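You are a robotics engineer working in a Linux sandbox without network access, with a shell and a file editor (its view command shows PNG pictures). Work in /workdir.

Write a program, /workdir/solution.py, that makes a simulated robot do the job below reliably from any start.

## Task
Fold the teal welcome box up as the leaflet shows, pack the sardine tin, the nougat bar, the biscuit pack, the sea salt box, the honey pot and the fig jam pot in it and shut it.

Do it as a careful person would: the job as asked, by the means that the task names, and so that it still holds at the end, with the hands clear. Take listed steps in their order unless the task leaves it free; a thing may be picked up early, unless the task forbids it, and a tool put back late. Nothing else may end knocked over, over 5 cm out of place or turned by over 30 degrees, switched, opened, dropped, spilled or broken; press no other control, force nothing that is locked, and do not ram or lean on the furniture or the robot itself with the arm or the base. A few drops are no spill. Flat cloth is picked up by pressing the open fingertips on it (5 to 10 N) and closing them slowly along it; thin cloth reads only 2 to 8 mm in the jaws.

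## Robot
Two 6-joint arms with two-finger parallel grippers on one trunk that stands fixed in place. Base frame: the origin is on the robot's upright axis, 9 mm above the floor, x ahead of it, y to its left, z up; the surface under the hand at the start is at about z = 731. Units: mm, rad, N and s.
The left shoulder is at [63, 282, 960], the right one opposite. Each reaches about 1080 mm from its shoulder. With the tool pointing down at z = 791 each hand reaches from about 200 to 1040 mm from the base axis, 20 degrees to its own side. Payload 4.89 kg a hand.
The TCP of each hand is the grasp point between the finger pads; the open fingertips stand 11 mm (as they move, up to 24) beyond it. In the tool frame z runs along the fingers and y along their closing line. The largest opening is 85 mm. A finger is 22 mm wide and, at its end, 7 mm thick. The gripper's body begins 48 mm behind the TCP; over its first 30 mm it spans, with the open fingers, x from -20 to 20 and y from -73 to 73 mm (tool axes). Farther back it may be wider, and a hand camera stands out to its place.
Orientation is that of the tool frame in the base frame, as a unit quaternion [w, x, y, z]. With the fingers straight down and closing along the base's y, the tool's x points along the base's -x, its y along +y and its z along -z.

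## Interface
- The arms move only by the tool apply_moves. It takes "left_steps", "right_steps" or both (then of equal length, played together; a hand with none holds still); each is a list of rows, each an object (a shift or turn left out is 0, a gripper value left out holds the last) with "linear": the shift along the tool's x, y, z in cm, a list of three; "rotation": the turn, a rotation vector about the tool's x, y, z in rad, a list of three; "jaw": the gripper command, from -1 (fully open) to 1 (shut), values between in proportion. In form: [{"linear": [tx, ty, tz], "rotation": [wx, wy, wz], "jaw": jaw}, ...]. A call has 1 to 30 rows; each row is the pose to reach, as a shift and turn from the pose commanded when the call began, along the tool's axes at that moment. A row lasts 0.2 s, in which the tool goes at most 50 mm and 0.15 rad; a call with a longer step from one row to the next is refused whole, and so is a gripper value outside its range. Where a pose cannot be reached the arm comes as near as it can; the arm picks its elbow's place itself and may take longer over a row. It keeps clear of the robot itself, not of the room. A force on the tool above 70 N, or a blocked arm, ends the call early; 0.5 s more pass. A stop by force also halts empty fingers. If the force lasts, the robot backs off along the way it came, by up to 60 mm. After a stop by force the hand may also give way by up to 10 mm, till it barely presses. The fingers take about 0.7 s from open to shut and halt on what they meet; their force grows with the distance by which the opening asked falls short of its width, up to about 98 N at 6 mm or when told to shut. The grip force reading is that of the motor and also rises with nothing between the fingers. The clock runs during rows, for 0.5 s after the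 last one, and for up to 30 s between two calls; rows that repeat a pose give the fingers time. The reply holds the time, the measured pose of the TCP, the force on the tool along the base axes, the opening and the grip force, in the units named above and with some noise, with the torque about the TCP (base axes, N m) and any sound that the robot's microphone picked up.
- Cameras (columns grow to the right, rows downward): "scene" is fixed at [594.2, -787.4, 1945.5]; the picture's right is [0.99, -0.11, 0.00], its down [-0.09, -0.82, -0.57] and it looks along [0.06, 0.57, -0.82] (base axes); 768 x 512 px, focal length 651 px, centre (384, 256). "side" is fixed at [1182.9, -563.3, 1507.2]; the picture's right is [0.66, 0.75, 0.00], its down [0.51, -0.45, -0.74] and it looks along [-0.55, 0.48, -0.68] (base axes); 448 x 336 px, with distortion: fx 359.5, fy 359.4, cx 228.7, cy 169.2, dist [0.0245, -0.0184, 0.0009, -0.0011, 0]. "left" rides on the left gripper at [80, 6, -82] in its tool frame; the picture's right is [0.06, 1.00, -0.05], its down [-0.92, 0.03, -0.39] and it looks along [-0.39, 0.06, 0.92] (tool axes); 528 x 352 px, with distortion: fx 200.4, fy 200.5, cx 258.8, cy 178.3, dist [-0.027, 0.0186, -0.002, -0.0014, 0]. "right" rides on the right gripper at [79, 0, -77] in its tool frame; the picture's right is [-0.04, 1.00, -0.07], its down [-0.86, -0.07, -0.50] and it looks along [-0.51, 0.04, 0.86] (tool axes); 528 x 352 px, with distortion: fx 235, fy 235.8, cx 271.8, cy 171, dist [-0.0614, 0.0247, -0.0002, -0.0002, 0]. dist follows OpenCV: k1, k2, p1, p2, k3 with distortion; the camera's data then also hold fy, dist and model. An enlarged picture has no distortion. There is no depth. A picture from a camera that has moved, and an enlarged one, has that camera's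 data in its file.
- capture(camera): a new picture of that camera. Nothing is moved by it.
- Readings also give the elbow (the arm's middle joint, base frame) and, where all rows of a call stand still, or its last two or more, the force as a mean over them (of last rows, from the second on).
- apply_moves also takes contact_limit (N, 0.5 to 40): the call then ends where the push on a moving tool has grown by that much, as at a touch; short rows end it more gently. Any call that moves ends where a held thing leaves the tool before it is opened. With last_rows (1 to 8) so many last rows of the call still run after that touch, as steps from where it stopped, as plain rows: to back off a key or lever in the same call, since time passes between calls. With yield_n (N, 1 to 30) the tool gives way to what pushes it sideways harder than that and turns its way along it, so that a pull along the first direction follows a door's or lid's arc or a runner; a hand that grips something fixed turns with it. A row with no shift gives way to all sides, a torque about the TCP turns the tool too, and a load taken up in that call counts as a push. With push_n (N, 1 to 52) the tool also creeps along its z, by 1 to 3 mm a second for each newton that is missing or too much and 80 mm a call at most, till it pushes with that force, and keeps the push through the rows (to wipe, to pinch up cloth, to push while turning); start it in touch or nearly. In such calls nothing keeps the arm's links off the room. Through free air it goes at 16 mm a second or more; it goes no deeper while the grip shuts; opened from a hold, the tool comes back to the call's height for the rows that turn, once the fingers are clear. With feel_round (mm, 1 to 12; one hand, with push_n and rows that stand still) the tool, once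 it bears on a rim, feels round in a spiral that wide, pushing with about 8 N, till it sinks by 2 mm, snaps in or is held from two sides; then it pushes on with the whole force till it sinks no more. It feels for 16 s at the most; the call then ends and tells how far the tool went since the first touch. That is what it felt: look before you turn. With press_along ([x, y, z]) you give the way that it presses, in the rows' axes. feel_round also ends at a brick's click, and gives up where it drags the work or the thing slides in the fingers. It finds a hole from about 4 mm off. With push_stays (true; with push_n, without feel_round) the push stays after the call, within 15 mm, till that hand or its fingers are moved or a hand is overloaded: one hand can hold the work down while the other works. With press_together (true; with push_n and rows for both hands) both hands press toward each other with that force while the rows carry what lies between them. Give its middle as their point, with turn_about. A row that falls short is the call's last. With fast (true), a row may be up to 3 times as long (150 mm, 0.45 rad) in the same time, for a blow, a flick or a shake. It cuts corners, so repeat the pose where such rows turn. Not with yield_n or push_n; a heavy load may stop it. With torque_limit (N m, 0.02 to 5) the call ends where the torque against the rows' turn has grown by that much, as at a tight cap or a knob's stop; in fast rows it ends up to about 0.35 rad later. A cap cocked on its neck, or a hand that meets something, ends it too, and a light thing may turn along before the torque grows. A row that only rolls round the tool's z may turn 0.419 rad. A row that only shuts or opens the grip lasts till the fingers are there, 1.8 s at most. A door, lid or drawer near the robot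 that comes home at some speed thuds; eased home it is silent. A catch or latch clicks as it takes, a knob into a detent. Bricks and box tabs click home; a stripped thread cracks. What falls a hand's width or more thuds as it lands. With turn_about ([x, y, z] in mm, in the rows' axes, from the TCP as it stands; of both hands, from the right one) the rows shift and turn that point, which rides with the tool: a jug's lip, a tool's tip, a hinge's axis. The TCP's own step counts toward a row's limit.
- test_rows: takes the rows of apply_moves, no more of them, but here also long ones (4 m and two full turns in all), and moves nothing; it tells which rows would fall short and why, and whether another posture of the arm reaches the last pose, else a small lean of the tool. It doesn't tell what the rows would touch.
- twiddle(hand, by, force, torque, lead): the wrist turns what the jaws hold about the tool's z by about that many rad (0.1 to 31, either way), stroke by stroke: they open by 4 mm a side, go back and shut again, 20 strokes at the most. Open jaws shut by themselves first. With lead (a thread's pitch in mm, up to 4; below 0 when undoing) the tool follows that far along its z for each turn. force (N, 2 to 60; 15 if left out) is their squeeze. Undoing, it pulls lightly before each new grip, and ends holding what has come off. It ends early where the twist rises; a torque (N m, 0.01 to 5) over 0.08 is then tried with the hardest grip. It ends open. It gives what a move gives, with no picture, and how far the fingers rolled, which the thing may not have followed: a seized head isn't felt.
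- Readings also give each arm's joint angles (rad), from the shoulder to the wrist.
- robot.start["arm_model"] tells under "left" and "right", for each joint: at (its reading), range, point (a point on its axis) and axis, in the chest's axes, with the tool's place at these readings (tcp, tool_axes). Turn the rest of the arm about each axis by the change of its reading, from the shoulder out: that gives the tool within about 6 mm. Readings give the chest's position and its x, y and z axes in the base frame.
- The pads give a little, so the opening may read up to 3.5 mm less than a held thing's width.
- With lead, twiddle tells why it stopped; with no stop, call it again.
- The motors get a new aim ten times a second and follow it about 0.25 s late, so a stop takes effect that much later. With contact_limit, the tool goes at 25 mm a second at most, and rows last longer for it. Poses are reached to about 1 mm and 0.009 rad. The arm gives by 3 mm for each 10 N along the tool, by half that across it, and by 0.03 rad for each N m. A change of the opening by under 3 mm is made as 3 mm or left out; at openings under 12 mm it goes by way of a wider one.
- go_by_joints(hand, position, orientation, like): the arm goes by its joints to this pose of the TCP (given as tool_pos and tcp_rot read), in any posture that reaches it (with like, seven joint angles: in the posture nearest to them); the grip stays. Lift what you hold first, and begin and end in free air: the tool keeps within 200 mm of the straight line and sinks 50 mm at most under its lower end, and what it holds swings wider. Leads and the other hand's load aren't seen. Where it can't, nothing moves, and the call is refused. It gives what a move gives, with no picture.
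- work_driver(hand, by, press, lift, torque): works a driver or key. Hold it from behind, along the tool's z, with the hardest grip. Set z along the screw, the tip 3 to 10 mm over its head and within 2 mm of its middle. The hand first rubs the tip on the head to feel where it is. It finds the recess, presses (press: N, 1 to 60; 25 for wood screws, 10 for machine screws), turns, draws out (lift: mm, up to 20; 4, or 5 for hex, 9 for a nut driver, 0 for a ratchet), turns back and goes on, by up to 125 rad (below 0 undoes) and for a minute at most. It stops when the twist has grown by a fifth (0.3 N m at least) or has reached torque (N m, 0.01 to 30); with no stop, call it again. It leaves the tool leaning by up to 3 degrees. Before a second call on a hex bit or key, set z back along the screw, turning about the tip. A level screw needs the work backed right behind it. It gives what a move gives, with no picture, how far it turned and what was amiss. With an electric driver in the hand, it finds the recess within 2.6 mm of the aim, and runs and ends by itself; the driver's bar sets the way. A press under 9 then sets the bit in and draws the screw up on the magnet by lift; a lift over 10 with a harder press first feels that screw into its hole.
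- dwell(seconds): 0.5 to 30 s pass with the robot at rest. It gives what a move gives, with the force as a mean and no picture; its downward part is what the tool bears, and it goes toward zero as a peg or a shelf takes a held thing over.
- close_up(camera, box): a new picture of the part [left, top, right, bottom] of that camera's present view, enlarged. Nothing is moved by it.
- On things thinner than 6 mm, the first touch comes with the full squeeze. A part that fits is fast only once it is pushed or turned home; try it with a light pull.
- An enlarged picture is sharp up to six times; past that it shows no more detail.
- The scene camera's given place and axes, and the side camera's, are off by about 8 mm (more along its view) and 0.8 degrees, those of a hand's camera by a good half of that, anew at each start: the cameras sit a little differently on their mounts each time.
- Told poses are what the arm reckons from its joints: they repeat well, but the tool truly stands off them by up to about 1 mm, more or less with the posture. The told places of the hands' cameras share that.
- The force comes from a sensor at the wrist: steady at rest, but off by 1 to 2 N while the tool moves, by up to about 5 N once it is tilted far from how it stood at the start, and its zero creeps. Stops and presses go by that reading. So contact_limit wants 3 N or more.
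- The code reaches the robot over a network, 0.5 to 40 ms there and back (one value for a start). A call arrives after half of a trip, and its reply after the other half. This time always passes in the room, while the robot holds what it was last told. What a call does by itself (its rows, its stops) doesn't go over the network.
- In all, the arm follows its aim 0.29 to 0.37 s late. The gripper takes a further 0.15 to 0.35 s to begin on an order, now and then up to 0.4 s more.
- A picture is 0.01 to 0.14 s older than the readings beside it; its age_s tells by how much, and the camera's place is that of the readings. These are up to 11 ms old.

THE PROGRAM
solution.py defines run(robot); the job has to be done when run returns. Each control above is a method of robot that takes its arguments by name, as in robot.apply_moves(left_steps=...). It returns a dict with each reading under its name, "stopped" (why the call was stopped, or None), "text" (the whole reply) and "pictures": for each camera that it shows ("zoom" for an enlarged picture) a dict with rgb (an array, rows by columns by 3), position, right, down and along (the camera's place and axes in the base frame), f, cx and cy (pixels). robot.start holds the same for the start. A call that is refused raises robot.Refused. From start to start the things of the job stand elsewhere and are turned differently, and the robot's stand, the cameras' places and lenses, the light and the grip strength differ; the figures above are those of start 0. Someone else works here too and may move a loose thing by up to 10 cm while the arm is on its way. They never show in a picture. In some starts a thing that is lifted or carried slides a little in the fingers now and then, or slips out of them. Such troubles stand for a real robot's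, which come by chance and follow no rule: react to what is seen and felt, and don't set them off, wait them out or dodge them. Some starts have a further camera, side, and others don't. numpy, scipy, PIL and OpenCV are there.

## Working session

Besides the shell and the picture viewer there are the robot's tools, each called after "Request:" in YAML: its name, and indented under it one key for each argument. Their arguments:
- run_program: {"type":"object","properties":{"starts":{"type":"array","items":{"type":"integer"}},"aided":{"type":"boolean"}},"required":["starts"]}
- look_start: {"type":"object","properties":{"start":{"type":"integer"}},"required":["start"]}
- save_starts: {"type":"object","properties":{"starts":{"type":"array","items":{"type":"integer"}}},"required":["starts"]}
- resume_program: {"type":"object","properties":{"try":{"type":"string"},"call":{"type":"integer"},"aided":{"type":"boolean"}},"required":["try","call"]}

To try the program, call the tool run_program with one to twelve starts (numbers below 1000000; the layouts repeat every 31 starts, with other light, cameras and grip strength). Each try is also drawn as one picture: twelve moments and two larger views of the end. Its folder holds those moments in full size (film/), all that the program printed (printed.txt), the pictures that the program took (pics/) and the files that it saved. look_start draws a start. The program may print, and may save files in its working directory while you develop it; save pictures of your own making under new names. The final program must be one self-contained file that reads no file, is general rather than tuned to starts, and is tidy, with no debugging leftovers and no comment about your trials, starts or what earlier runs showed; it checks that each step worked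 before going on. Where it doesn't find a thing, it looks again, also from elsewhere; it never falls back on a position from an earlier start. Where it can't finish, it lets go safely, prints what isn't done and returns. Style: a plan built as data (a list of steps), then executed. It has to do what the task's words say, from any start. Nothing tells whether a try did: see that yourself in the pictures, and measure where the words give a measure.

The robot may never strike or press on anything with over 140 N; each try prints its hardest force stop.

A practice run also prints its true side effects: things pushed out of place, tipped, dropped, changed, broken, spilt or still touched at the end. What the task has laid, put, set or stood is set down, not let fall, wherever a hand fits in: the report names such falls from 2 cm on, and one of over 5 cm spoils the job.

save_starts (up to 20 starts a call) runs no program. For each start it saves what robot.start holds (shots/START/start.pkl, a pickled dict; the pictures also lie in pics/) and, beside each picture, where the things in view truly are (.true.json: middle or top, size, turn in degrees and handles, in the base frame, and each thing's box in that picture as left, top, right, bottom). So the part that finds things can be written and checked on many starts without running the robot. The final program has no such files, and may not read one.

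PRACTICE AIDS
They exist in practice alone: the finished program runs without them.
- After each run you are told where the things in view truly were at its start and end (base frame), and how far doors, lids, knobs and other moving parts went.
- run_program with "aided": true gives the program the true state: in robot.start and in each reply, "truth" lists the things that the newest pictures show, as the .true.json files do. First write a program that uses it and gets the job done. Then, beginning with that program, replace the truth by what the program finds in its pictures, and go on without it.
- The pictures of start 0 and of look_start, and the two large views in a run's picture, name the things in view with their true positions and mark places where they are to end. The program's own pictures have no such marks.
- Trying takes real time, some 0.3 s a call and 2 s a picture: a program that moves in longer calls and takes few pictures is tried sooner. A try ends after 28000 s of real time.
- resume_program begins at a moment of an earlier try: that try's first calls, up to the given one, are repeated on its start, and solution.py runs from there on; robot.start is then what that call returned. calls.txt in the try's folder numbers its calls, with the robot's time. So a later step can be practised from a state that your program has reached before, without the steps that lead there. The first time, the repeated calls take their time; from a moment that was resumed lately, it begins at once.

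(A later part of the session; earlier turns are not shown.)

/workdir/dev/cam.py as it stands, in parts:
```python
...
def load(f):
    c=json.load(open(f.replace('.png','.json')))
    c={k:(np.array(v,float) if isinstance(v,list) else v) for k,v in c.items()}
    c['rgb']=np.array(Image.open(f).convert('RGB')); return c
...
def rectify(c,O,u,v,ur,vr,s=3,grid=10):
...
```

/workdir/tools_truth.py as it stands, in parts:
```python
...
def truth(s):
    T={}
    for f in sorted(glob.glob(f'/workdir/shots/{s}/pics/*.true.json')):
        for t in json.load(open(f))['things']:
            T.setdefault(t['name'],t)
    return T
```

```bash
cd /workdir && cat dev/cam.py tools_truth.py mont.py dev/top.py; cat dev/steps5.py
```

```text
import json,numpy as np,cv2
from PIL import Image
def load(f):
    c=json.load(open(f.replace('.png','.json')))
    c={k:(np.array(v,float) if isinstance(v,list) else v) for k,v in c.items()}
    c['rgb']=np.array(Image.open(f).convert('RGB')); return c
def project(c,P):
    d=np.asarray(P,float)-c['position']; z=d@c['along']; x=d@c['right']/z; y=d@c['down']/z
    if 'dist' in c:
        k1,k2,p1,p2,k3=c['dist']; r2=x*x+y*y; k=1+r2*(k1+r2*(k2+r2*k3))
        x,y=x*k+2*p1*x*y+p2*(r2+2*x*x),y*k+p1*(r2+2*y*y)+2*p2*x*y
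    return np.stack([c['cx']+c['f']*x,c['cy']+c.get('fy',c['f'])*y],-1)
def rectify(c,O,u,v,ur,vr,s=3,grid=10):
    a=np.arange(ur[0]*s,ur[1]*s)/s; b=np.arange(vr[0]*s,vr[1]*s)/s
    P=O+a[None,:,None]*u+b[:,None,None]*v
    m=(project(c,P)-.5).astype(np.float32)
    im=cv2.remap(c['rgb'],m[...,0],m[...,1],cv2.INTER_CUBIC)
    if grid:
        o=im.copy()
        for x in range(-(-ur[0]//grid)*grid,ur[1],grid):
            cv2.line(o,(int((x-ur[0])*s),0),(int((x-ur[0])*s),9999),(255,0,0) if x%50==0 else (255,255,255),1)
        for y in range(-(-vr[0]//grid)*grid,vr[1],grid):
            cv2.line(o,(0,int((y-vr[0])*s)),(9999,int((y-vr[0])*s)),(255,0,0) if y%50==0 else (255,255,255),1)
        im=cv2.addWeighted(im,.7,o,.3,0)
        for x in range(-(-ur[0]//50)*50,ur[1],50): cv2.putText(im,str(x),(int((x-ur[0])*s),12),0,.4,(255,255,0))
        for y in range(-(-vr[0]//50)*50,vr[1],50): cv2.putText(im,str(y),(0,int((y-vr[0])*s)),0,.4,(255,255,0))
    return im
import json,glob,numpy as np
def truth(s):
    T={}
    for f in sorted(glob.glob(f'/workdir/shots/{s}/pics/*.true.json')):
        for t in json.load(open(f))['things']:
            T.setdefault(t['name'],t)
    return T
import sys
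from PIL import Image
out,cols=sys.argv[1],int(sys.argv[2]); ims=[Image.open(f).convert('RGB') for f in sys.argv[3:]]
w=max(i.width for i in ims); h=max(i.height for i in ims)
k=min(1,1400/(w*cols)); w,h=int(w*k),int(h*k)
M=Image.new('RGB',(w*cols,h*((len(ims)+cols-1)//cols)))
for n,i in enumerate(ims):
    s=min(w/i.width,h/i.height); M.paste(i.resize((int(i.width*s),int(i.height*s)),Image.LANCZOS),(n%cols*w,n//cols*h))
M.save(out)
import sys,pickle,numpy as np,cv2
sys.path.insert(0,'/workdir'); sys.path.insert(0,'/workdir/dev')
from cam import *; from tools_truth import *
def top(i,s=.3):
    c=pickle.load(open(f'/workdir/shots/{i}/start.pkl','rb'))['pictures']['scene']; c={k:(np.array(v) if isinstance(v,list) else v) for k,v in c.items()}
    z=truth(i)['teal welcome box']['foot_top_z'][0]
    im=rectify(c,np.array([0,0,z]),np.array([0,-1.,0]),np.array([-1.,0,0]),(-750,800),(-1250,-400),s,0).copy()
    for h in(1,-1): cv2.circle(im,(int((750-420*h)*s),int((1250-60)*s)),int(910*s),(255,0,0) if h>0 else (0,0,255),1)
    cv2.putText(im,str(i),(3,20),0,.7,(255,255,0),2); return im
if __name__=='__main__':
    L=[top(int(a)) for a in sys.argv[1:]]
    Image.fromarray(np.vstack([np.hstack(L[i:i+3]) for i in range(0,len(L),3)])).save('/workdir/pics/a.png')
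def rewing(g,sx,Ts,y):
    R=rot(X,45)@D; poly=[(0,140),(39,185),(39,275),(0,290)]
    def at(t,r=34,s=238):
        c,sn=cs(t); return (touch(V(sx*92,y,-86),V(sx*c,-sn,0),Z,V(sx*sn,c,0),poly,(30+11*min(c,0)+4*sn,s),R),R,0)
    g.go(left=[((sx*140,0,200),R),at(65)])
    for T in Ts: g.go(left=[at(t) for t in np.linspace(100,T,5)],step=15)
    g.go(left=[at(t) for t in np.linspace(T,75,6)]+[((sx*140,0,200),R)]); print(g.ang())
def flap(g,y,F=115):
    H=['right']
    g.go(right=[((0,y-3,197.5),D,12)],hold=4); g.go(right=[((0,y-3,226),D,12),((0,y,226),D,0)],hold=4); g.say('regrip',H)
    t0=np.degrees(np.arctan2(211,y-86.5))
    def at(t,f,w=0,out=14):
        a=t+90-t0+f; return (V(0,86.5,1.5)+211.3*V(0,*cs(t))+out*V(0,*cs(a)),rot(X,a-90)@D,w)
    for t,f in ((70,20),(50,45),(35,70),(20,100),(15,F)): g.go(right=at(t,f),step=15); g.say(f,H)
    g.go(right=[at(20,100),at(24,80),at(27,58)],step=15); g.go(right=at(27,58,50),hold=4); g.go(right=[at(27,58,50,70),((0,300,260),D,85)]); g.zoom((0,150,50),200)
def pack(g,name,h,xy,lean,zt,sq=False):
    t=g.T[name]; c=g.B.T@(V(*t['centre'])-g.O); L,w,H=t['size']
    sh=g.B.T@(V(60,420 if h=='left' else -420,0)-g.O); a0=np.degrees(np.arctan2(*(sh-c)[1::-1]))
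    a=t['yaw']-g.T['teal welcome box']['yaw']; per=90 if sq else 180
    a=a0 if 'pot' in name else a0+(a-a0+per/2)%per-per/2
    R1=rot(Y,lean)@(D if lean<20 else D); R0=rot(Z,a)@R1; c[2]=0
    g.go(**{h:[(V(*g.tip(h)[:2],240),g.B.T@g.cmd[h][1]),(c+240*Z,R0,85),(c+60*Z,R0)]}); f0=g.force(h)
    g.go(**{h:(c+zt*Z,R0)},step=20); g.go(**{h:(c+zt*Z,R0,w-1.5)},hold=4); gf=g.last[h+'_grasp_force']
    g.go(**{h:(c+60*Z,R0)},hold=3); print(name,t['size'],'grip',gf,g.last[h+'_width'],'weight',g.force(h)-f0)
    p=V(*xy,3.5+zt); g.go(**{h:[(c+240*Z,R0),(p+220*Z,R1),(p+60*Z,R1)]}); g.go(**{h:(p,R1)},step=12); g.say('down',[h])
    g.go(**{h:(p,R1,w+5)},hold=3); g.go(**{h:[(p+60*Z,R1),(p+220*Z,R1),(V(0,-250 if h=='left' else 300,240),D)]})
```

View /workdir/start0/pics/000_scene.png

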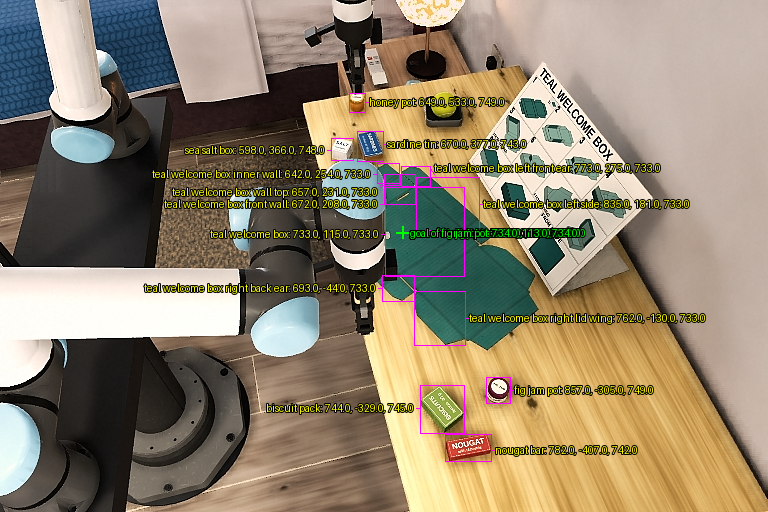

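```bash
cd /workdir && python3 dev/top.py 19 29 1 2 22 3 4 5 8 9 10 12 && python3 - <<'E'
import sys,numpy as np
sys.path.insert(0,'.')
from tools_truth import *
for s in range(31):
    T=truth(s); b=T['teal welcome box']; c=np.array(b['centre'][:2]); a=np.radians(b['yaw']); R=np.array([[np.cos(a),-np.sin(a)],[np.sin(a),np.cos(a)]])
    print(s,c.round(),round(b['yaw']%360),' '.join('%s(%d,%d)'%(n[:3],*((np.array(t['centre'][:2])-c)@R)) for n,t in sorted(T.items()) if 'teal' not in n and 'tennis' not in n))
E
```

```text
0 [733. 115.] 213 bis(232,378) fig(124,419) hon(-157,-396) nou(243,464) sar(-89,-254) sea(-23,-284)
1 [829. -92.] 148 bis(-279,207) fig(240,-317) hon(-56,428) nou(-147,380) sar(-33,-242) sea(155,-184)
2 [ 808. -146.] 156 bis(-105,430) fig(-22,460) hon(196,-257) nou(21,-326) sar(-250,399) sea(200,-348)
3 [773.  15.] 176 bis(111,481) fig(54,-414) hon(166,-285) nou(60,404) sar(64,-324) sea(-128,391)
4 [764.  84.] 171 bis(-268,283) fig(59,-366) hon(-3,436) nou(150,-312) sar(-189,340) sea(152,-393)
5 [798.  41.] 169 bis(-101,538) fig(127,-347) hon(-108,-220) nou(21,400) sar(-89,396) sea(119,-267)
6 [718. 176.] 194 bis(64,401) fig(87,-221) hon(19,-282) nou(-1,589) sar(-132,438) sea(-81,-366)
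7 [767. 137.] 192 bis(-134,-338) fig(-162,-237) hon(25,454) nou(170,467) sar(5,-230) sea(-74,390)
8 [766.  94.] 165 bis(-13,-253) fig(9,404) hon(58,-329) nou(-256,511) sar(-201,-275) sea(-215,200)
9 [772.  17.] 175 bis(-274,442) fig(148,-354) hon(-19,-249) nou(-186,418) sar(103,-246) sea(-63,415)
10 [760.   6.] 180 bis(-143,346) fig(46,367) hon(-58,362) nou(65,-242) sar(-75,-299) sea(44,-438)
11 [718.  46.] 161 bis(262,-449) fig(-20,-391) hon(247,-285) nou(-157,397) sar(-320,142) sea(-313,277)
12 [787.  23.] 163 bis(128,-244) fig(-299,298) hon(31,-218) nou(33,426) sar(-69,386) sea(32,-313)
13 [711.  33.] 183 bis(-42,501) fig(64,-319) hon(-14,-367) nou(-51,-242) sar(-326,324) sea(-222,286)
14 [749. 105.] 184 bis(80,403) fig(-210,398) hon(10,-339) nou(8,486) sar(107,-356) sea(94,-252)
15 [795.  68.] 186 bis(-29,379) fig(133,473) hon(116,-240) nou(77,-401) sar(58,-314) sea(158,321)
16 [ 736. -135.] 176 bis(72,-229) fig(-97,513) hon(88,-369) nou(-49,-254) sar(108,389) sea(70,586)
17 [778. 126.] 184 bis(-12,522) fig(-59,-388) hon(79,-283) nou(87,387) sar(-139,-243) sea(-41,449)
18 [778. 162.] 160 bis(23,-328) fig(187,-263) hon(171,-173) nou(-160,580) sar(-186,319) sea(-98,438)
19 [816. -23.] 178 bis(-167,358) fig(-78,-503) hon(-270,245) nou(-22,-375) sar(47,407) sea(48,-478)
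20 [779. 130.] 194 bis(54,-361) fig(-104,-460) hon(-220,283) nou(85,401) sar(-104,-371) sea(-97,389)
21 [785.  39.] 150 bis(-100,415) fig(-261,285) hon(226,-177) nou(-325,376) sar(98,-326) sea(193,-327)
22 [816. -71.] 154 bis(-266,477) fig(-153,415) hon(175,-394) nou(77,-264) sar(-202,270) sea(189,-244)
23 [792.  16.] 191 bis(-99,503) fig(120,-206) hon(137,-418) nou(97,372) sar(65,-374) sea(-52,426)
24 [814. 162.] 176 bis(84,361) fig(-76,-373) hon(65,540) nou(-28,420) sar(25,-320) sea(-67,-280)
25 [707.  32.] 184 bis(-119,-412) fig(-257,281) hon(52,-300) nou(-78,-260) sar(-25,394) sea(-349,418)
26 [768. 155.] 193 bis(53,392) fig(174,272) hon(137,-329) nou(150,407) sar(76,-464) sea(-21,-327)
27 [ 730. -182.] 159 bis(-145,489) fig(-9,393) hon(98,-325) nou(-211,374) sar(41,-258) sea(3,-424)
28 [757. 243.] 172 bis(60,-248) fig(-31,481) hon(160,-140) nou(-110,468) sar(-149,363) sea(158,-341)
29 [826. -82.] 136 bis(211,-183) fig(-339,461) hon(73,-400) nou(-209,457) sar(-207,326) sea(214,-272)
30 [778. -50.] 175 bis(55,-325) fig(121,-376) hon(-256,315) nou(-34,471) sar(19,-479) sea(-186,335)
```

View /workdir/pics/a.png

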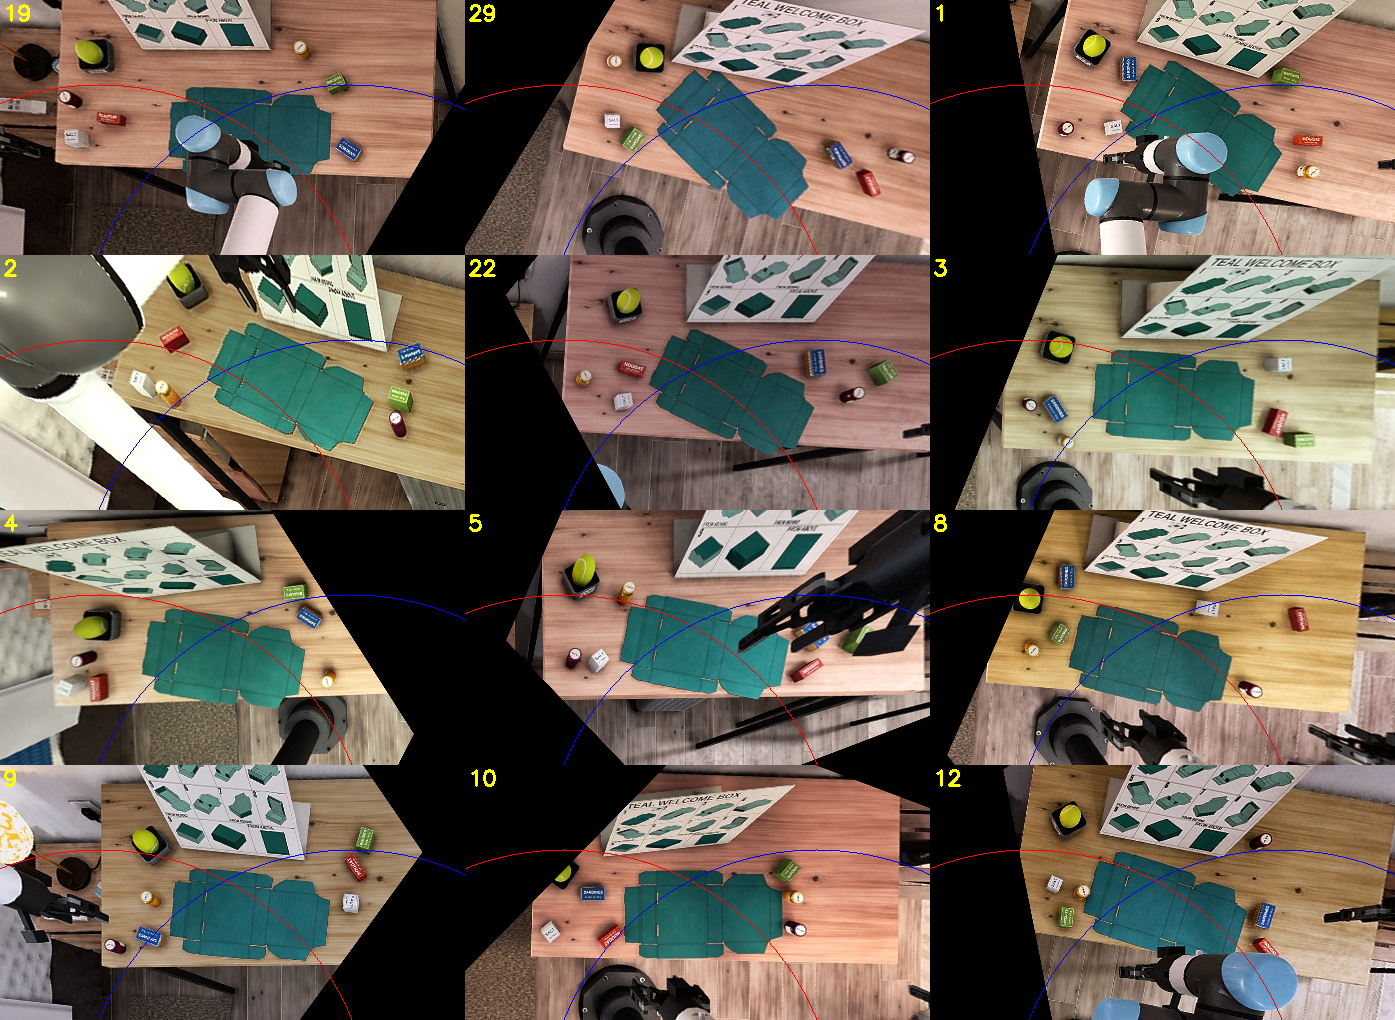

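```bash
cd /workdir && for d in runs/033_*; do echo $d; stat -c '%y %n' $d/* | sort | sed -n '1p;$p'; tail -1 $d/calls.txt; done; ls runs/039_start13 runs/039_start13/pics; cat runs/039_start13/printed.txt | head -40; cat dev/steps6.py dev/e10.py
```

```text
runs/033_start1
1970-01-01 00:00:00.000000000 +0000 runs/033_start1/calls.txt
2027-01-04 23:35:06.949600878 +0000 runs/033_start1/film
1 0.0 s close_up
runs/033_start12
1970-01-01 00:00:00.000000000 +0000 runs/033_start12/calls.txt
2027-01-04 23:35:04.373600755 +0000 runs/033_start12/film
1 0.1 s close_up
runs/033_start14
1970-01-01 00:00:00.000000000 +0000 runs/033_start14/calls.txt
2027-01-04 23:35:29.641601963 +0000 runs/033_start14/film
1 0.0 s close_up
runs/033_start22
1970-01-01 00:00:00.000000000 +0000 runs/033_start22/calls.txt
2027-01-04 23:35:06.953600878 +0000 runs/033_start22/film
1 0.0 s close_up
runs/033_start7
1970-01-01 00:00:00.000000000 +0000 runs/033_start7/calls.txt
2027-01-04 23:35:06.877929040 +0000 runs/033_start7/film
1 0.0 s close_up
runs/033_start9
1970-01-01 00:00:00.000000000 +0000 runs/033_start9/calls.txt
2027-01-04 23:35:27.457601859 +0000 runs/033_start9/film
1 0.0 s close_up
runs/039_start13:
calls.txt
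film
film.png
pics
printed.txt
solution.py

runs/039_start13/pics:
205_zoom.json
205_zoom.png
206_scene.json
206_scene.png
207_right.json
207_right.png
230_zoom.json
230_zoom.png
233_left.json
233_left.png
293_zoom.json
293_zoom.png
LID=14 LLW=90 RLW=90 BW=76 LBE=90 RBE=89 box[0. 0. 2.] -177.0 tilt0
hold [ 0.2  2.4 19.1] [ -0.7 -48.7   4.1]
regrip t305 r tip[  1.4 100.4 226.2] err[1.4 1.  0.2] F[-3.2  0.7 -0.7] w2.7 LID=10 box[0.1 2.  2. ] -177.0 tilt0
20 t306 r tip[  1.3 158.2 214.9] err[1.3 0.3 0.9] F[-0.1 -0.9 -0.7] w2.7 LF=20 LID=10 box[0.2 3.  2. ] -177.0 tilt0
45 t308 r tip[  0.9 221.1 179.2] err[0.9 0.9 2. ] F[0.3 0.9 2. ] w2.7 LF=45 LID=9 box[0.2 3.  2. ] -177.0 tilt0
70 t310 r tip[  1.4 256.5 138.2] err[1.4 1.3 2.3] F[-1.8  1.5  2.5] w2.7 LF=71 LID=7 box[0.1 2.  2. ] -177.0 tilt0
100 t311 r tip[  1.4 278.1  87.5] err[1.4 0.8 2.1] F[-1.3  1.   1.2] w2.7 LF=102 LID=4 box[0.1 1.  2. ] -177.0 tilt0
115 t312 r tip[  1.2 282.   67.9] err[1.2 1.  1.6] F[2.1 0.9 1.6] w2.7 LF=117 LID=3 RLW=90 box[0. 0. 2.] -177.0 tilt0
  zoom  LBE=90 RBE=86 box[0. 0. 2.] -177.0 tilt0
sardine tin [83.0, 49.0, 23.0] grip 7.2 48.8 weight [-0.2 -0.2 -1.4]
down t338 r tip[-37.6 -36.5  18.3] err[ 1.4 -0.   2.8] F[-0.1  3.1  1.4] w48.8 LBE=90 BW=24 box[0. 0. 2.] -177.0 tilt0
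nougat bar [86.0, 34.0, 21.0] grip 6.3 34.0 weight [-0.4 -0.2 -1.2]
down t360 l tip[-23.8  60.6  11.6] err[ 0.2 -0.4  0.1] F[ 0.5  0.2 -0.5] w34.0 LBE=90 BW=24 RBE=86 LID=3 LF=59 box[ 0.9 -2.   2. ] -177.0 tilt0
biscuit pack [66.0, 44.0, 30.0] grip 6.1 43.5 weight [ 0.1  0.8 -0.9]
down t380 r tip[ 47.  -38.6  19.2] err[1.  0.4 1.7] F[-0.1  0.3  0.4] w43.5 RBE=86 BW=24 box[ 0.9 -2.   2. ] -177.0 tilt0
sea salt box [40.0, 40.0, 36.0] grip 2.5 39.3 weight [ 0.1  0.2 -1.1]
down t401 r tip[51.9 35.7 21.7] err[-0.1 -0.3  0.2] F[-0.2  1.6 -0.3] w39.3 RBE=86 BW=24 LBE=90 box[ 0.9 -2.   2. ] -177.0 tilt0
honey pot [45.0, 45.0, 40.0] grip 4.0 45.2 weight [ 0.   0.3 -1. ]
down t424 l tip[-58.1  16.3  29.4] err[-0.1  0.3 -0.1] F[ 0.   0.7 -0.8] w45.2 LBE=90 BW=24 RBE=86 LF=59 box[ 0.9 -2.   2. ] -177.0 tilt0
fig jam pot [45.0, 45.0, 40.0] grip 6.2 45.2 weight [ 0.1  0.1 -1.2]
down t445 l tip[-7.3 16.3 29.8] err[-0.3  0.3  0.3] F[ 0.5 -0.  -0.3] w45.2 LBE=90 BW=24 RBE=86 box[ 0.9 -2.   2. ] -177.0 tilt0
  zoom  LF=59 LID=3 RLW=90 LLW=90 box[ 0.9 -2.   2. ] -177.0 tilt0
def sup(R,n):
    P=FING@R.T; d=P@n; k=np.exp(-(d-d.min())/.7); q=k@P/k.sum(); return q+n*(d.min()-q@n)
def shut(g):
    e=lambda a:V(0,*cs(a))
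    def rp(b,l,r,lam):
        R=rot(X,-lam)@D; n=e(b+l-90); return (V(0,86.5,1.5)+49.1*e(b)+r*e(b+l)+1.5*n-sup(R,n),R,0)
    g.go(right=[((0,340,150),rot(X,-70)@D,0),rp(18,3,200,72),rp(18,3,150,72)])
    for a in ((35,6,150,62),(55,10,150,50),(75,14,150,45),(86,22,150,45),(89,35,140,45),(89,45,120,45),(89,55,100,45),(89,68,80,45)):
        g.go(right=rp(*a),step=15); print(a,g.B.T@g.force('right'),g.ang())
    g.zoom((0,0,50),150)
    def lp(phi,f,w=44,r=25):
        Hh=V(0,86.5,50.6); u=e(180-phi); n=e(90-phi); P2=Hh+163*u+r*e(180-phi+f)+1.5*e(90-phi+f)
        dn=1.5-(P2-Hh)@n; P1=P2+dn*n-u*np.sqrt(w*w-dn*dn); d=P1-P2
        return ((P1+P2)/2,rot(X,np.degrees(np.arctan2(d[2],d[1])))@D,w)
    p=lp(22,56); g.go(left=[(p[0]+V(0,-30,80),p[1],44),(p[0]+10*Z,p[1]),p])
    p=rp(89,68,80,45); R=p[1]; q=V(0,88,42)-sup(R,Y)
    g.go(right=[(p[0]+V(0,20,30),R),(q+V(0,25,50),R),(q+15*Y,R)]); g.say('handover',['left']); g.go(right=(q,R),step=5); g.say('backed',['right'])
    for a in ((21,70),(20,85),(18,98),(17,104),(13,104),(10.5,102)):
        g.go(left=lp(*a),step=5); g.say(a,['left'])
    g.zoom((0,0,50),150)
    p=lp(10.5,102); P2=p[0]-22*(p[1]@Y)*np.sign((p[1]@Y)[1])
    for lam,dy in ((25,-2),(17,-5),(10,-8)):
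        g.go(left=(P2+dy*Y+22*e(lam),rot(X,lam)@D),step=5); g.say(lam,['left'])
    g.go(left=((0,-60,90),D)); g.say('free',['left'])
    g.go(left=((0,-60,90),D,0),hold=3)
    for z in (58,54,51,48,44):
        g.go(left=((0,-60,z),D),step=5); g.say(z,['left'])
    g.go(left=((0,-60,150),D)); print(g.ang()); g.go(right=(q+V(0,60,60),R)); g.r.dwell(seconds=5); g.zoom((0,0,50),150)
def run(robot):
    global CAMS
    S=pickle.load(open('/workdir/shots/13/start.pkl','rb')); CAMS=S['pictures']
    g=Rig(robot); g.note(robot.capture(camera='scene')); g.frame(); g.jaw=dict(left=50,right=0)
    e=lambda a:V(0,*cs(a))
    def rp(b,l,r,lam):
        R=rot(X,-lam)@D; n=e(b+l-90); return (V(0,86.5,1.5)+49.1*e(b)+r*e(b+l)+1.5*n-sup(R,n),R,0)
    RL=axes(-Z,-Y)
    def lp(phi,f,m=7):
        T=V(0,86.5,50.6)+163*e(180-phi)+40.2*e(180-phi+f)+1.5*e(90-phi+f); return (V(0,T[1]-11,max(54.5,T[2]-m)),RL,0)
    p=lp(22,50); g.go(left=[(p[0]+V(0,-25,80),RL,0),(p[0]-15*Y,RL)])
    for f in (60,70,80,90,100,106):
        g.go(left=lp(22,f),step=5); g.say(f,['left'])
    for l in (72,76,80,84):
        g.go(right=rp(89,l,80,45),step=4); g.say(l)
    g.go(left=(g.tip('left',True)-20*Y,RL),step=5); g.say('off',['right'])
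    g.go(left=[((0,-105,100),RL),((0,-55,100),RL)])
    p=rp(89,84,80,45); g.go(left=((0,-55,66),RL),step=8);g.go(right=(p[0]+V(0,120,120),p[1]))
    for z in (60,56,53,50,47):
        g.go(left=((0,-55,z),RL),step=5); g.say(z,['left'])
    g.go(left=((0,-90,150),RL)); print(g.ang()); g.r.dwell(seconds=10); g.zoom((0,0,50),150)
```

```bash
cd /workdir && python3 - <<'E'
import pickle,json
s=pickle.load(open('shots/1/start.pkl','rb'))
print(s.keys())
for k,c in s['pictures'].items(): print(k,{a:(b if a!='rgb' else b.shape) for a,b in c.items()})
print(s['arm_model']['left'])
t=json.load(open('shots/1/pics/000_scene.true.json'))
for x in t['things']: print(x)
E
```

```text
dict_keys(['stopped', 'text', 't', 'left_tool_pos', 'left_tcp_rot', 'left_wrist_force', 'left_torque', 'left_width', 'left_grasp_force', 'left_joint angles', 'left_elbow', 'right_tool_pos', 'right_tcp_rot', 'right_wrist_force', 'right_torque', 'right_width', 'right_grasp_force', 'right_joint angles', 'right_elbow', 'chest position', 'chest axes', 'pictures', 'arm_model'])
scene {'position': array([ 636.2,  720.1, 1925.1]), 'right': array([-0.9838, -0.1794,  0.    ]), 'down': array([-0.1433,  0.7859, -0.6015]), 'along': array([ 0.1079, -0.5917, -0.7989]), 'f': 661.1, 'cx': 384.0, 'cy': 256.0, 'age_s': 0.105, 'rgb': (512, 768, 3)}
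right {'position': array([ 584.5, -391.8, 1144. ]), 'right': array([-0.0619,  0.997 , -0.0454]), 'down': array([0.8836, 0.0759, 0.4621]), 'along': array([ 0.4641, -0.0115, -0.8856]), 'f': 212.3, 'cx': 272.7, 'cy': 180.6, 'fy': 211.6, 'dist': array([-0.0577,  0.0105, -0.0014, -0.0005,  0.    ]), 'model': 'radial', 'age_s': 0.03, 'rgb': (352, 528, 3)}
left {'position': array([ 594.9,  231.4, 1051.5]), 'right': array([-8.000e-04,  9.998e-01,  2.070e-02]), 'down': array([ 0.8786, -0.0092,  0.4775]), 'along': array([ 0.4776,  0.0185, -0.8784]), 'f': 228.1, 'cx': 261.8, 'cy': 178.2, 'fy': 228.6, 'dist': array([-0.0482, -0.0043,  0.0004, -0.0001,  0.    ]), 'model': 'radial', 'age_s': 0.024, 'rgb': (352, 528, 3)}
side {'position': array([ 228.2, -403.1, 1652.3]), 'right': array([ 0.6141, -0.7893,  0.    ]), 'down': array([-0.6346, -0.4937, -0.5946]), 'along': array([ 0.4693,  0.3651, -0.8041]), 'f': 373.2, 'cx': 210.6, 'cy': 163.8, 'fy': 374.9, 'dist': array([ 0.0371,  0.0101, -0.001 , -0.0019,  0.    ]), 'model': 'radial', 'age_s': 0.071, 'rgb': (336, 448, 3)}
{'at': [0.09477, 0.39741, 0.0, 1.52472, 1.92178, 1.5708, 0.09477], 'range': [[-2.96706, 2.96706], [-1.65806, 1.95477], [0.0, 0.0], [0.03491, 2.86234], [-1.15192, 4.76475], [-2.96706, 2.96706], [-3.05433, 3.05433]], 'point': [[60.0, 420.0, 0.0], [46.9, 282.6, 0.0], [46.9, 282.6, 0.0], [223.1, 397.5, 391.9], [589.5, 362.6, 257.0], [577.5, 236.2, 257.0], [677.0, 226.8, 156.9]], 'axis': [[0.0, 0.0, -1.0], [0.0946, 0.9955, 0.0], [0.0, 0.0, 0.0], [0.0946, 0.9955, 0.0], [-0.0946, -0.9955, 0.0], [0.9955, -0.0946, -0.0004], [0.0004, -0.0001, 1.0]], 'slides': [False, False, False, False, False, False, False], 'tcp': [676.9, 226.8, 14.9], 'tool_axes': [[-1.0, 0.0, 0.0004], [0.0, 1.0, 0.0001], [-0.0004, 0.0001, -1.0]]}
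{'name': 'teal welcome box', 'centre': [829.0, -92.0, 733.0], 'size': [193.0, 173.0, 3.0], 'yaw': 148.0, 'tilt': 0, 'foot_top_z': [732.0, 735.0], 'box': [292, 231, 379, 328]}
{'name': 'sardine tin', 'centre': [986.0, 96.0, 743.0], 'size': [80.0, 47.0, 23.0], 'yaw': 2.0, 'tilt': 0, 'foot_top_z': [732.0, 755.0], 'box': [234, 324, 278, 351]}
{'name': 'teal welcome box inside', 'top': [828.0, -93.0, 735.0], 'size': [166.0, 136.0], 'yaw': 148.0}
{'name': 'nougat bar', 'centre': [752.0, -493.0, 744.0], 'size': [75.0, 30.0, 24.0], 'yaw': -93.0, 'tilt': 0, 'foot_top_z': [732.0, 756.0], 'box': [405, 137, 422, 166]}
{'name': 'biscuit pack', 'centre': [956.0, -416.0, 748.0], 'size': [66.0, 44.0, 32.0], 'yaw': -106.0, 'tilt': 0, 'foot_top_z': [732.0, 764.0], 'box': [313, 145, 342, 176]}
{'name': 'sea salt box', 'centre': [795.0, 147.0, 748.0], 'size': [40.0, 40.0, 33.0], 'yaw': -81.0, 'tilt': 0, 'foot_top_z': [732.0, 765.0], 'box': [331, 361, 354, 387]}
{'name': 'honey pot', 'centre': [650.0, -486.0, 751.0], 'size': [43.0, 43.0, 39.0], 'yaw': 134.0, 'tilt': 0, 'foot_top_z': [732.0, 771.0], 'box': [445, 145, 464, 168]}
{'name': 'fig jam pot', 'centre': [793.0, 305.0, 751.0], 'size': [43.0, 43.0, 39.0], 'yaw': -52.0, 'tilt': 0, 'foot_top_z': [732.0, 771.0], 'box': [313, 436, 338, 466]}
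{'name': 'teal welcome box right front ear', 'centre': [787.0, 68.0, 733.0], 'handles': [[802.0, 85.0, 733.0]], 'moves': 'turns', 'axis': [0.85, -0.53, 0.0], 'pivot': [770.0, 44.0, 733.0], 'now': -0.0, 'shut_open': [90.0, 0.0], 'box': [338, 328, 370, 357]}
{'name': 'teal welcome box lid flap', 'centre': [658.0, -361.0, 733.0], 'handles': [[652.0, -372.0, 733.0]], 'moves': 'turns', 'axis': [-0.85, 0.53, 0.0], 'pivot': [669.0, -344.0, 733.0], 'now': 0.0, 'shut_open': [90.0, 0.0], 'box': [411, 177, 474, 221]}
{'name': 'teal welcome box right side', 'centre': [726.0, -27.0, 733.0], 'moves': 'turns', 'axis': [0.53, 0.85, 0.0], 'pivot': [747.0, -40.0, 733.0], 'now': 0.0, 'shut_open': [90.0, 0.0], 'box': [357, 309, 377, 333]}
{'name': 'teal welcome box lid', 'centre': [713.0, -275.0, 733.0], 'moves': 'turns', 'axis': [-0.85, 0.53, 0.0], 'pivot': [756.0, -206.0, 733.0], 'now': 0.0, 'shut_open': [90.0, 0.0], 'box': [364, 183, 469, 251]}
{'name': 'teal welcome box left lid wing', 'centre': [805.0, -337.0, 733.0], 'handles': [[811.0, -354.0, 733.0]], 'moves': 'turns', 'axis': [-0.53, -0.85, 0.0], 'pivot': [790.0, -325.0, 733.0], 'now': 0.0, 'shut_open': [90.0, 0.0], 'box': [362, 179, 407, 219]}
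{'name': 'teal welcome box right lid wing', 'centre': [617.0, -219.0, 733.0], 'handles': [[599.0, -221.0, 733.0]], 'moves': 'turns', 'axis': [0.53, 0.85, 0.0], 'pivot': [635.0, -226.0, 733.0], 'now': 0.0, 'shut_open': [90.0, 0.0], 'box': [437, 224, 477, 261]}
{'name': 'teal welcome box inner wall', 'centre': [918.0, 49.0, 733.0], 'handles': [[926.0, 63.0, 733.0]], 'moves': 'turns', 'axis': [0.85, -0.53, 0.0], 'pivot': [905.0, 29.0, 733.0], 'now': -0.0, 'shut_open': [90.0, 0.0], 'box': [258, 293, 335, 359]}
{'name': 'teal welcome box wall top', 'centre': [903.0, 26.0, 733.0], 'moves': 'turns', 'axis': [0.85, -0.53, 0.0], 'pivot': [901.0, 23.0, 733.0], 'now': -0.0, 'shut_open': [90.0, 0.0], 'box': [274, 291, 338, 345]}
```

```bash
cd /workdir && python3 mont.py pics/a.png 3 shots/{1,8,11}/pics/000_left.png shots/{1,8,11}/pics/000_right.png shots/{3,22,29}/pics/000_left.png && python3 - <<'E'
import sys
sys.path.insert(0,'.')
from tools_truth import *
print({(n,t.get('tilt')) for s in range(40) for n,t in truth(s).items() if 'teal' not in n})
for s in (1,32,2,33):
    T=truth(s); print(s,[(n[:3],t['centre'][:2],t.get('yaw')) for n,t in sorted(T.items()) if 'box ' not in n])
E
```

```text
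{('tennis ball', 0), ('nougat bar', 0), ('sea salt box', 0), ('sardine tin', 0), ('biscuit pack', 0), ('fig jam pot', 0), ('grey lost property dish', 0), ('honey pot', 0)}
1 [('bis', [956.0, -416.0], -106.0), ('fig', [793.0, 305.0], -52.0), ('hon', [650.0, -486.0], 134.0), ('nou', [752.0, -493.0], -93.0), ('sar', [986.0, 96.0], 2.0), ('sea', [795.0, 147.0], -81.0), ('tea', [829.0, -92.0], 148.0)]
32 [('bis', [956.0, -416.0], -106.0), ('fig', [793.0, 305.0], -52.0), ('hon', [650.0, -486.0], 134.0), ('nou', [752.0, -493.0], -93.0), ('sar', [986.0, 96.0], 2.0), ('sea', [796.0, 147.0], -81.0), ('tea', [829.0, -92.0], 148.0)]
2 [('bis', [729.0, -582.0], -106.0), ('fig', [641.0, -576.0], 116.0), ('hon', [733.0, 169.0], 155.0), ('nou', [921.0, 161.0], -59.0), ('sar', [874.0, -613.0], 110.0), ('sea', [767.0, 254.0], -18.0), ('tea', [808.0, -146.0], 156.0)]
33 [('bis', [729.0, -582.0], -106.0), ('fig', [641.0, -576.0], 116.0), ('hon', [733.0, 169.0], 155.0), ('nou', [921.0, 161.0], -59.0), ('sar', [874.0, -613.0], 110.0), ('sea', [767.0, 254.0], -18.0), ('tea', [808.0, -146.0], 156.0)]
```

View /workdir/pics/a.png

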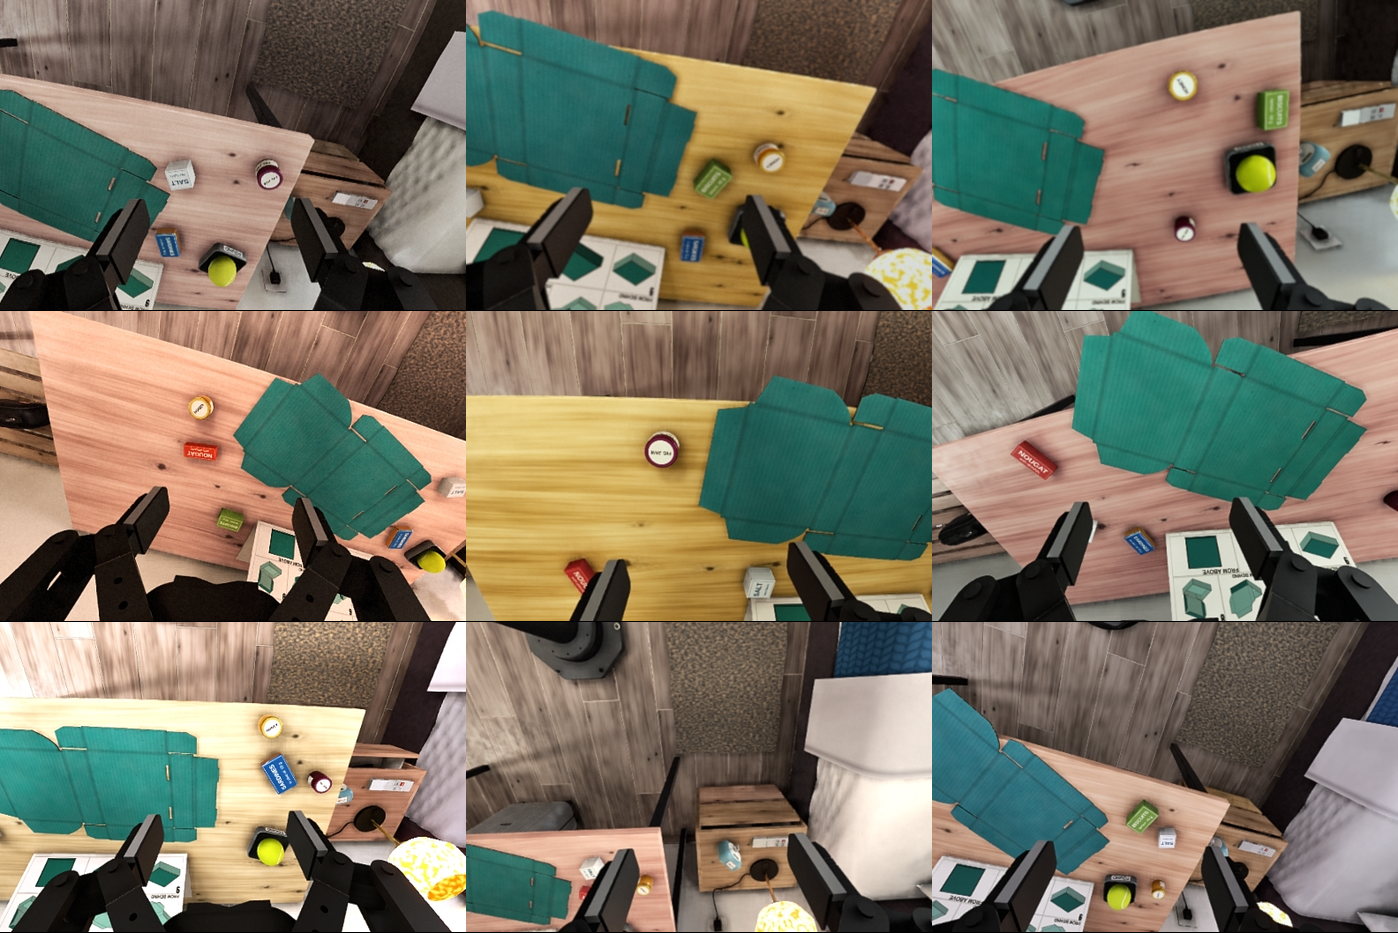

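```bash
cd /workdir && cat > dev/avg.py <<'E'
import sys,pickle,numpy as np,cv2
sys.path[:0]=['.','dev']
from cam import *; from tools_truth import *
S=3; ref=None; acc=[]
def rect(s,h):
    c=pickle.load(open(f'shots/{s}/start.pkl','rb'))['pictures'][h]; b=truth(s)['teal welcome box']; a=np.radians(b['yaw'])
    u=np.array([np.cos(a),np.sin(a),0]); v=np.array([-u[1],u[0],0]); O=np.array([*b['centre'][:2],b['foot_top_z'][1]])
    P=O+np.array([[-146,-190],[146,-190],[146,340],[-146,340]])@np.array([u,v]); 
    im=rectify(c,O,v,u,(-210,360),(-165,165),S,0).astype(np.float32)
    t=np.clip(((im[...,1]+im[...,2])/2-im[...,0])/(im.sum(2)+20)*6+.3,0,1)
    return im,t,c['position'][2]-O[2]
L=[]
for s in range(40):
    for h in('left','right'):
        im,t,z=rect(s,h); L.append(((t>.7).sum()/S/S,s,h,z))
L.sort(reverse=True); print([(int(a),s,h[0],int(z)) for a,s,h,z in L[:16]])
im,t,_=rect(11,'right')
o=im.clip(0,255).astype(np.uint8)
g=o.copy()
for y in range(-200,360,10): cv2.line(g,((y+210)*S,0),((y+210)*S,999),(255,0,0) if y%50==0 else (255,255,255))
for x in range(-160,165,10): cv2.line(g,(0,(x+165)*S),(9999,(x+165)*S),(255,0,0) if x%50==0 else (255,255,255))
Image.fromarray(cv2.addWeighted(o,.75,g,.25,0)).save('pics/a.png')
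E
python3 dev/avg.py; ls runs/003_start5/pics runs/004_start3/pics
```

```text
[(139678, 10, 'l', 364), (138756, 25, 'l', 385), (137516, 9, 'l', 374), (132711, 25, 'r', 368), (132505, 11, 'r', 333), (132387, 18, 'l', 369), (132262, 6, 'l', 391), (131212, 23, 'l', 390), (130636, 27, 'r', 329), (130379, 12, 'r', 345), (129817, 16, 'r', 372), (128922, 37, 'l', 380), (128200, 5, 'l', 403), (128008, 33, 'r', 393), (127974, 34, 'r', 398), (127873, 0, 'l', 384)]
runs/003_start5/pics:
000_left.json
000_left.png
000_right.json
000_right.png
000_scene.json
000_scene.png
000_side.json
000_side.png
001_zoom.json
001_zoom.png
002_zoom.json
002_zoom.png
003_zoom.json
003_zoom.png
004_zoom.json
004_zoom.png
005_zoom.json
005_zoom.png
006_zoom.json
006_zoom.png

runs/004_start3/pics:
000_left.json
000_left.png
000_right.json
000_right.png
000_scene.json
000_scene.png
000_side.json
000_side.png
002_left.json
002_left.png
003_right.json
003_right.png
019_zoom.json
019_zoom.png
020_zoom.json
020_zoom.png
024_right.json
024_right.png
025_zoom.json
025_zoom.png
028_zoom.json
028_zoom.png
031_zoom.json
031_zoom.png
033_zoom.json
033_zoom.png
035_zoom.json
035_zoom.png
038_zoom.json
038_zoom.png
```

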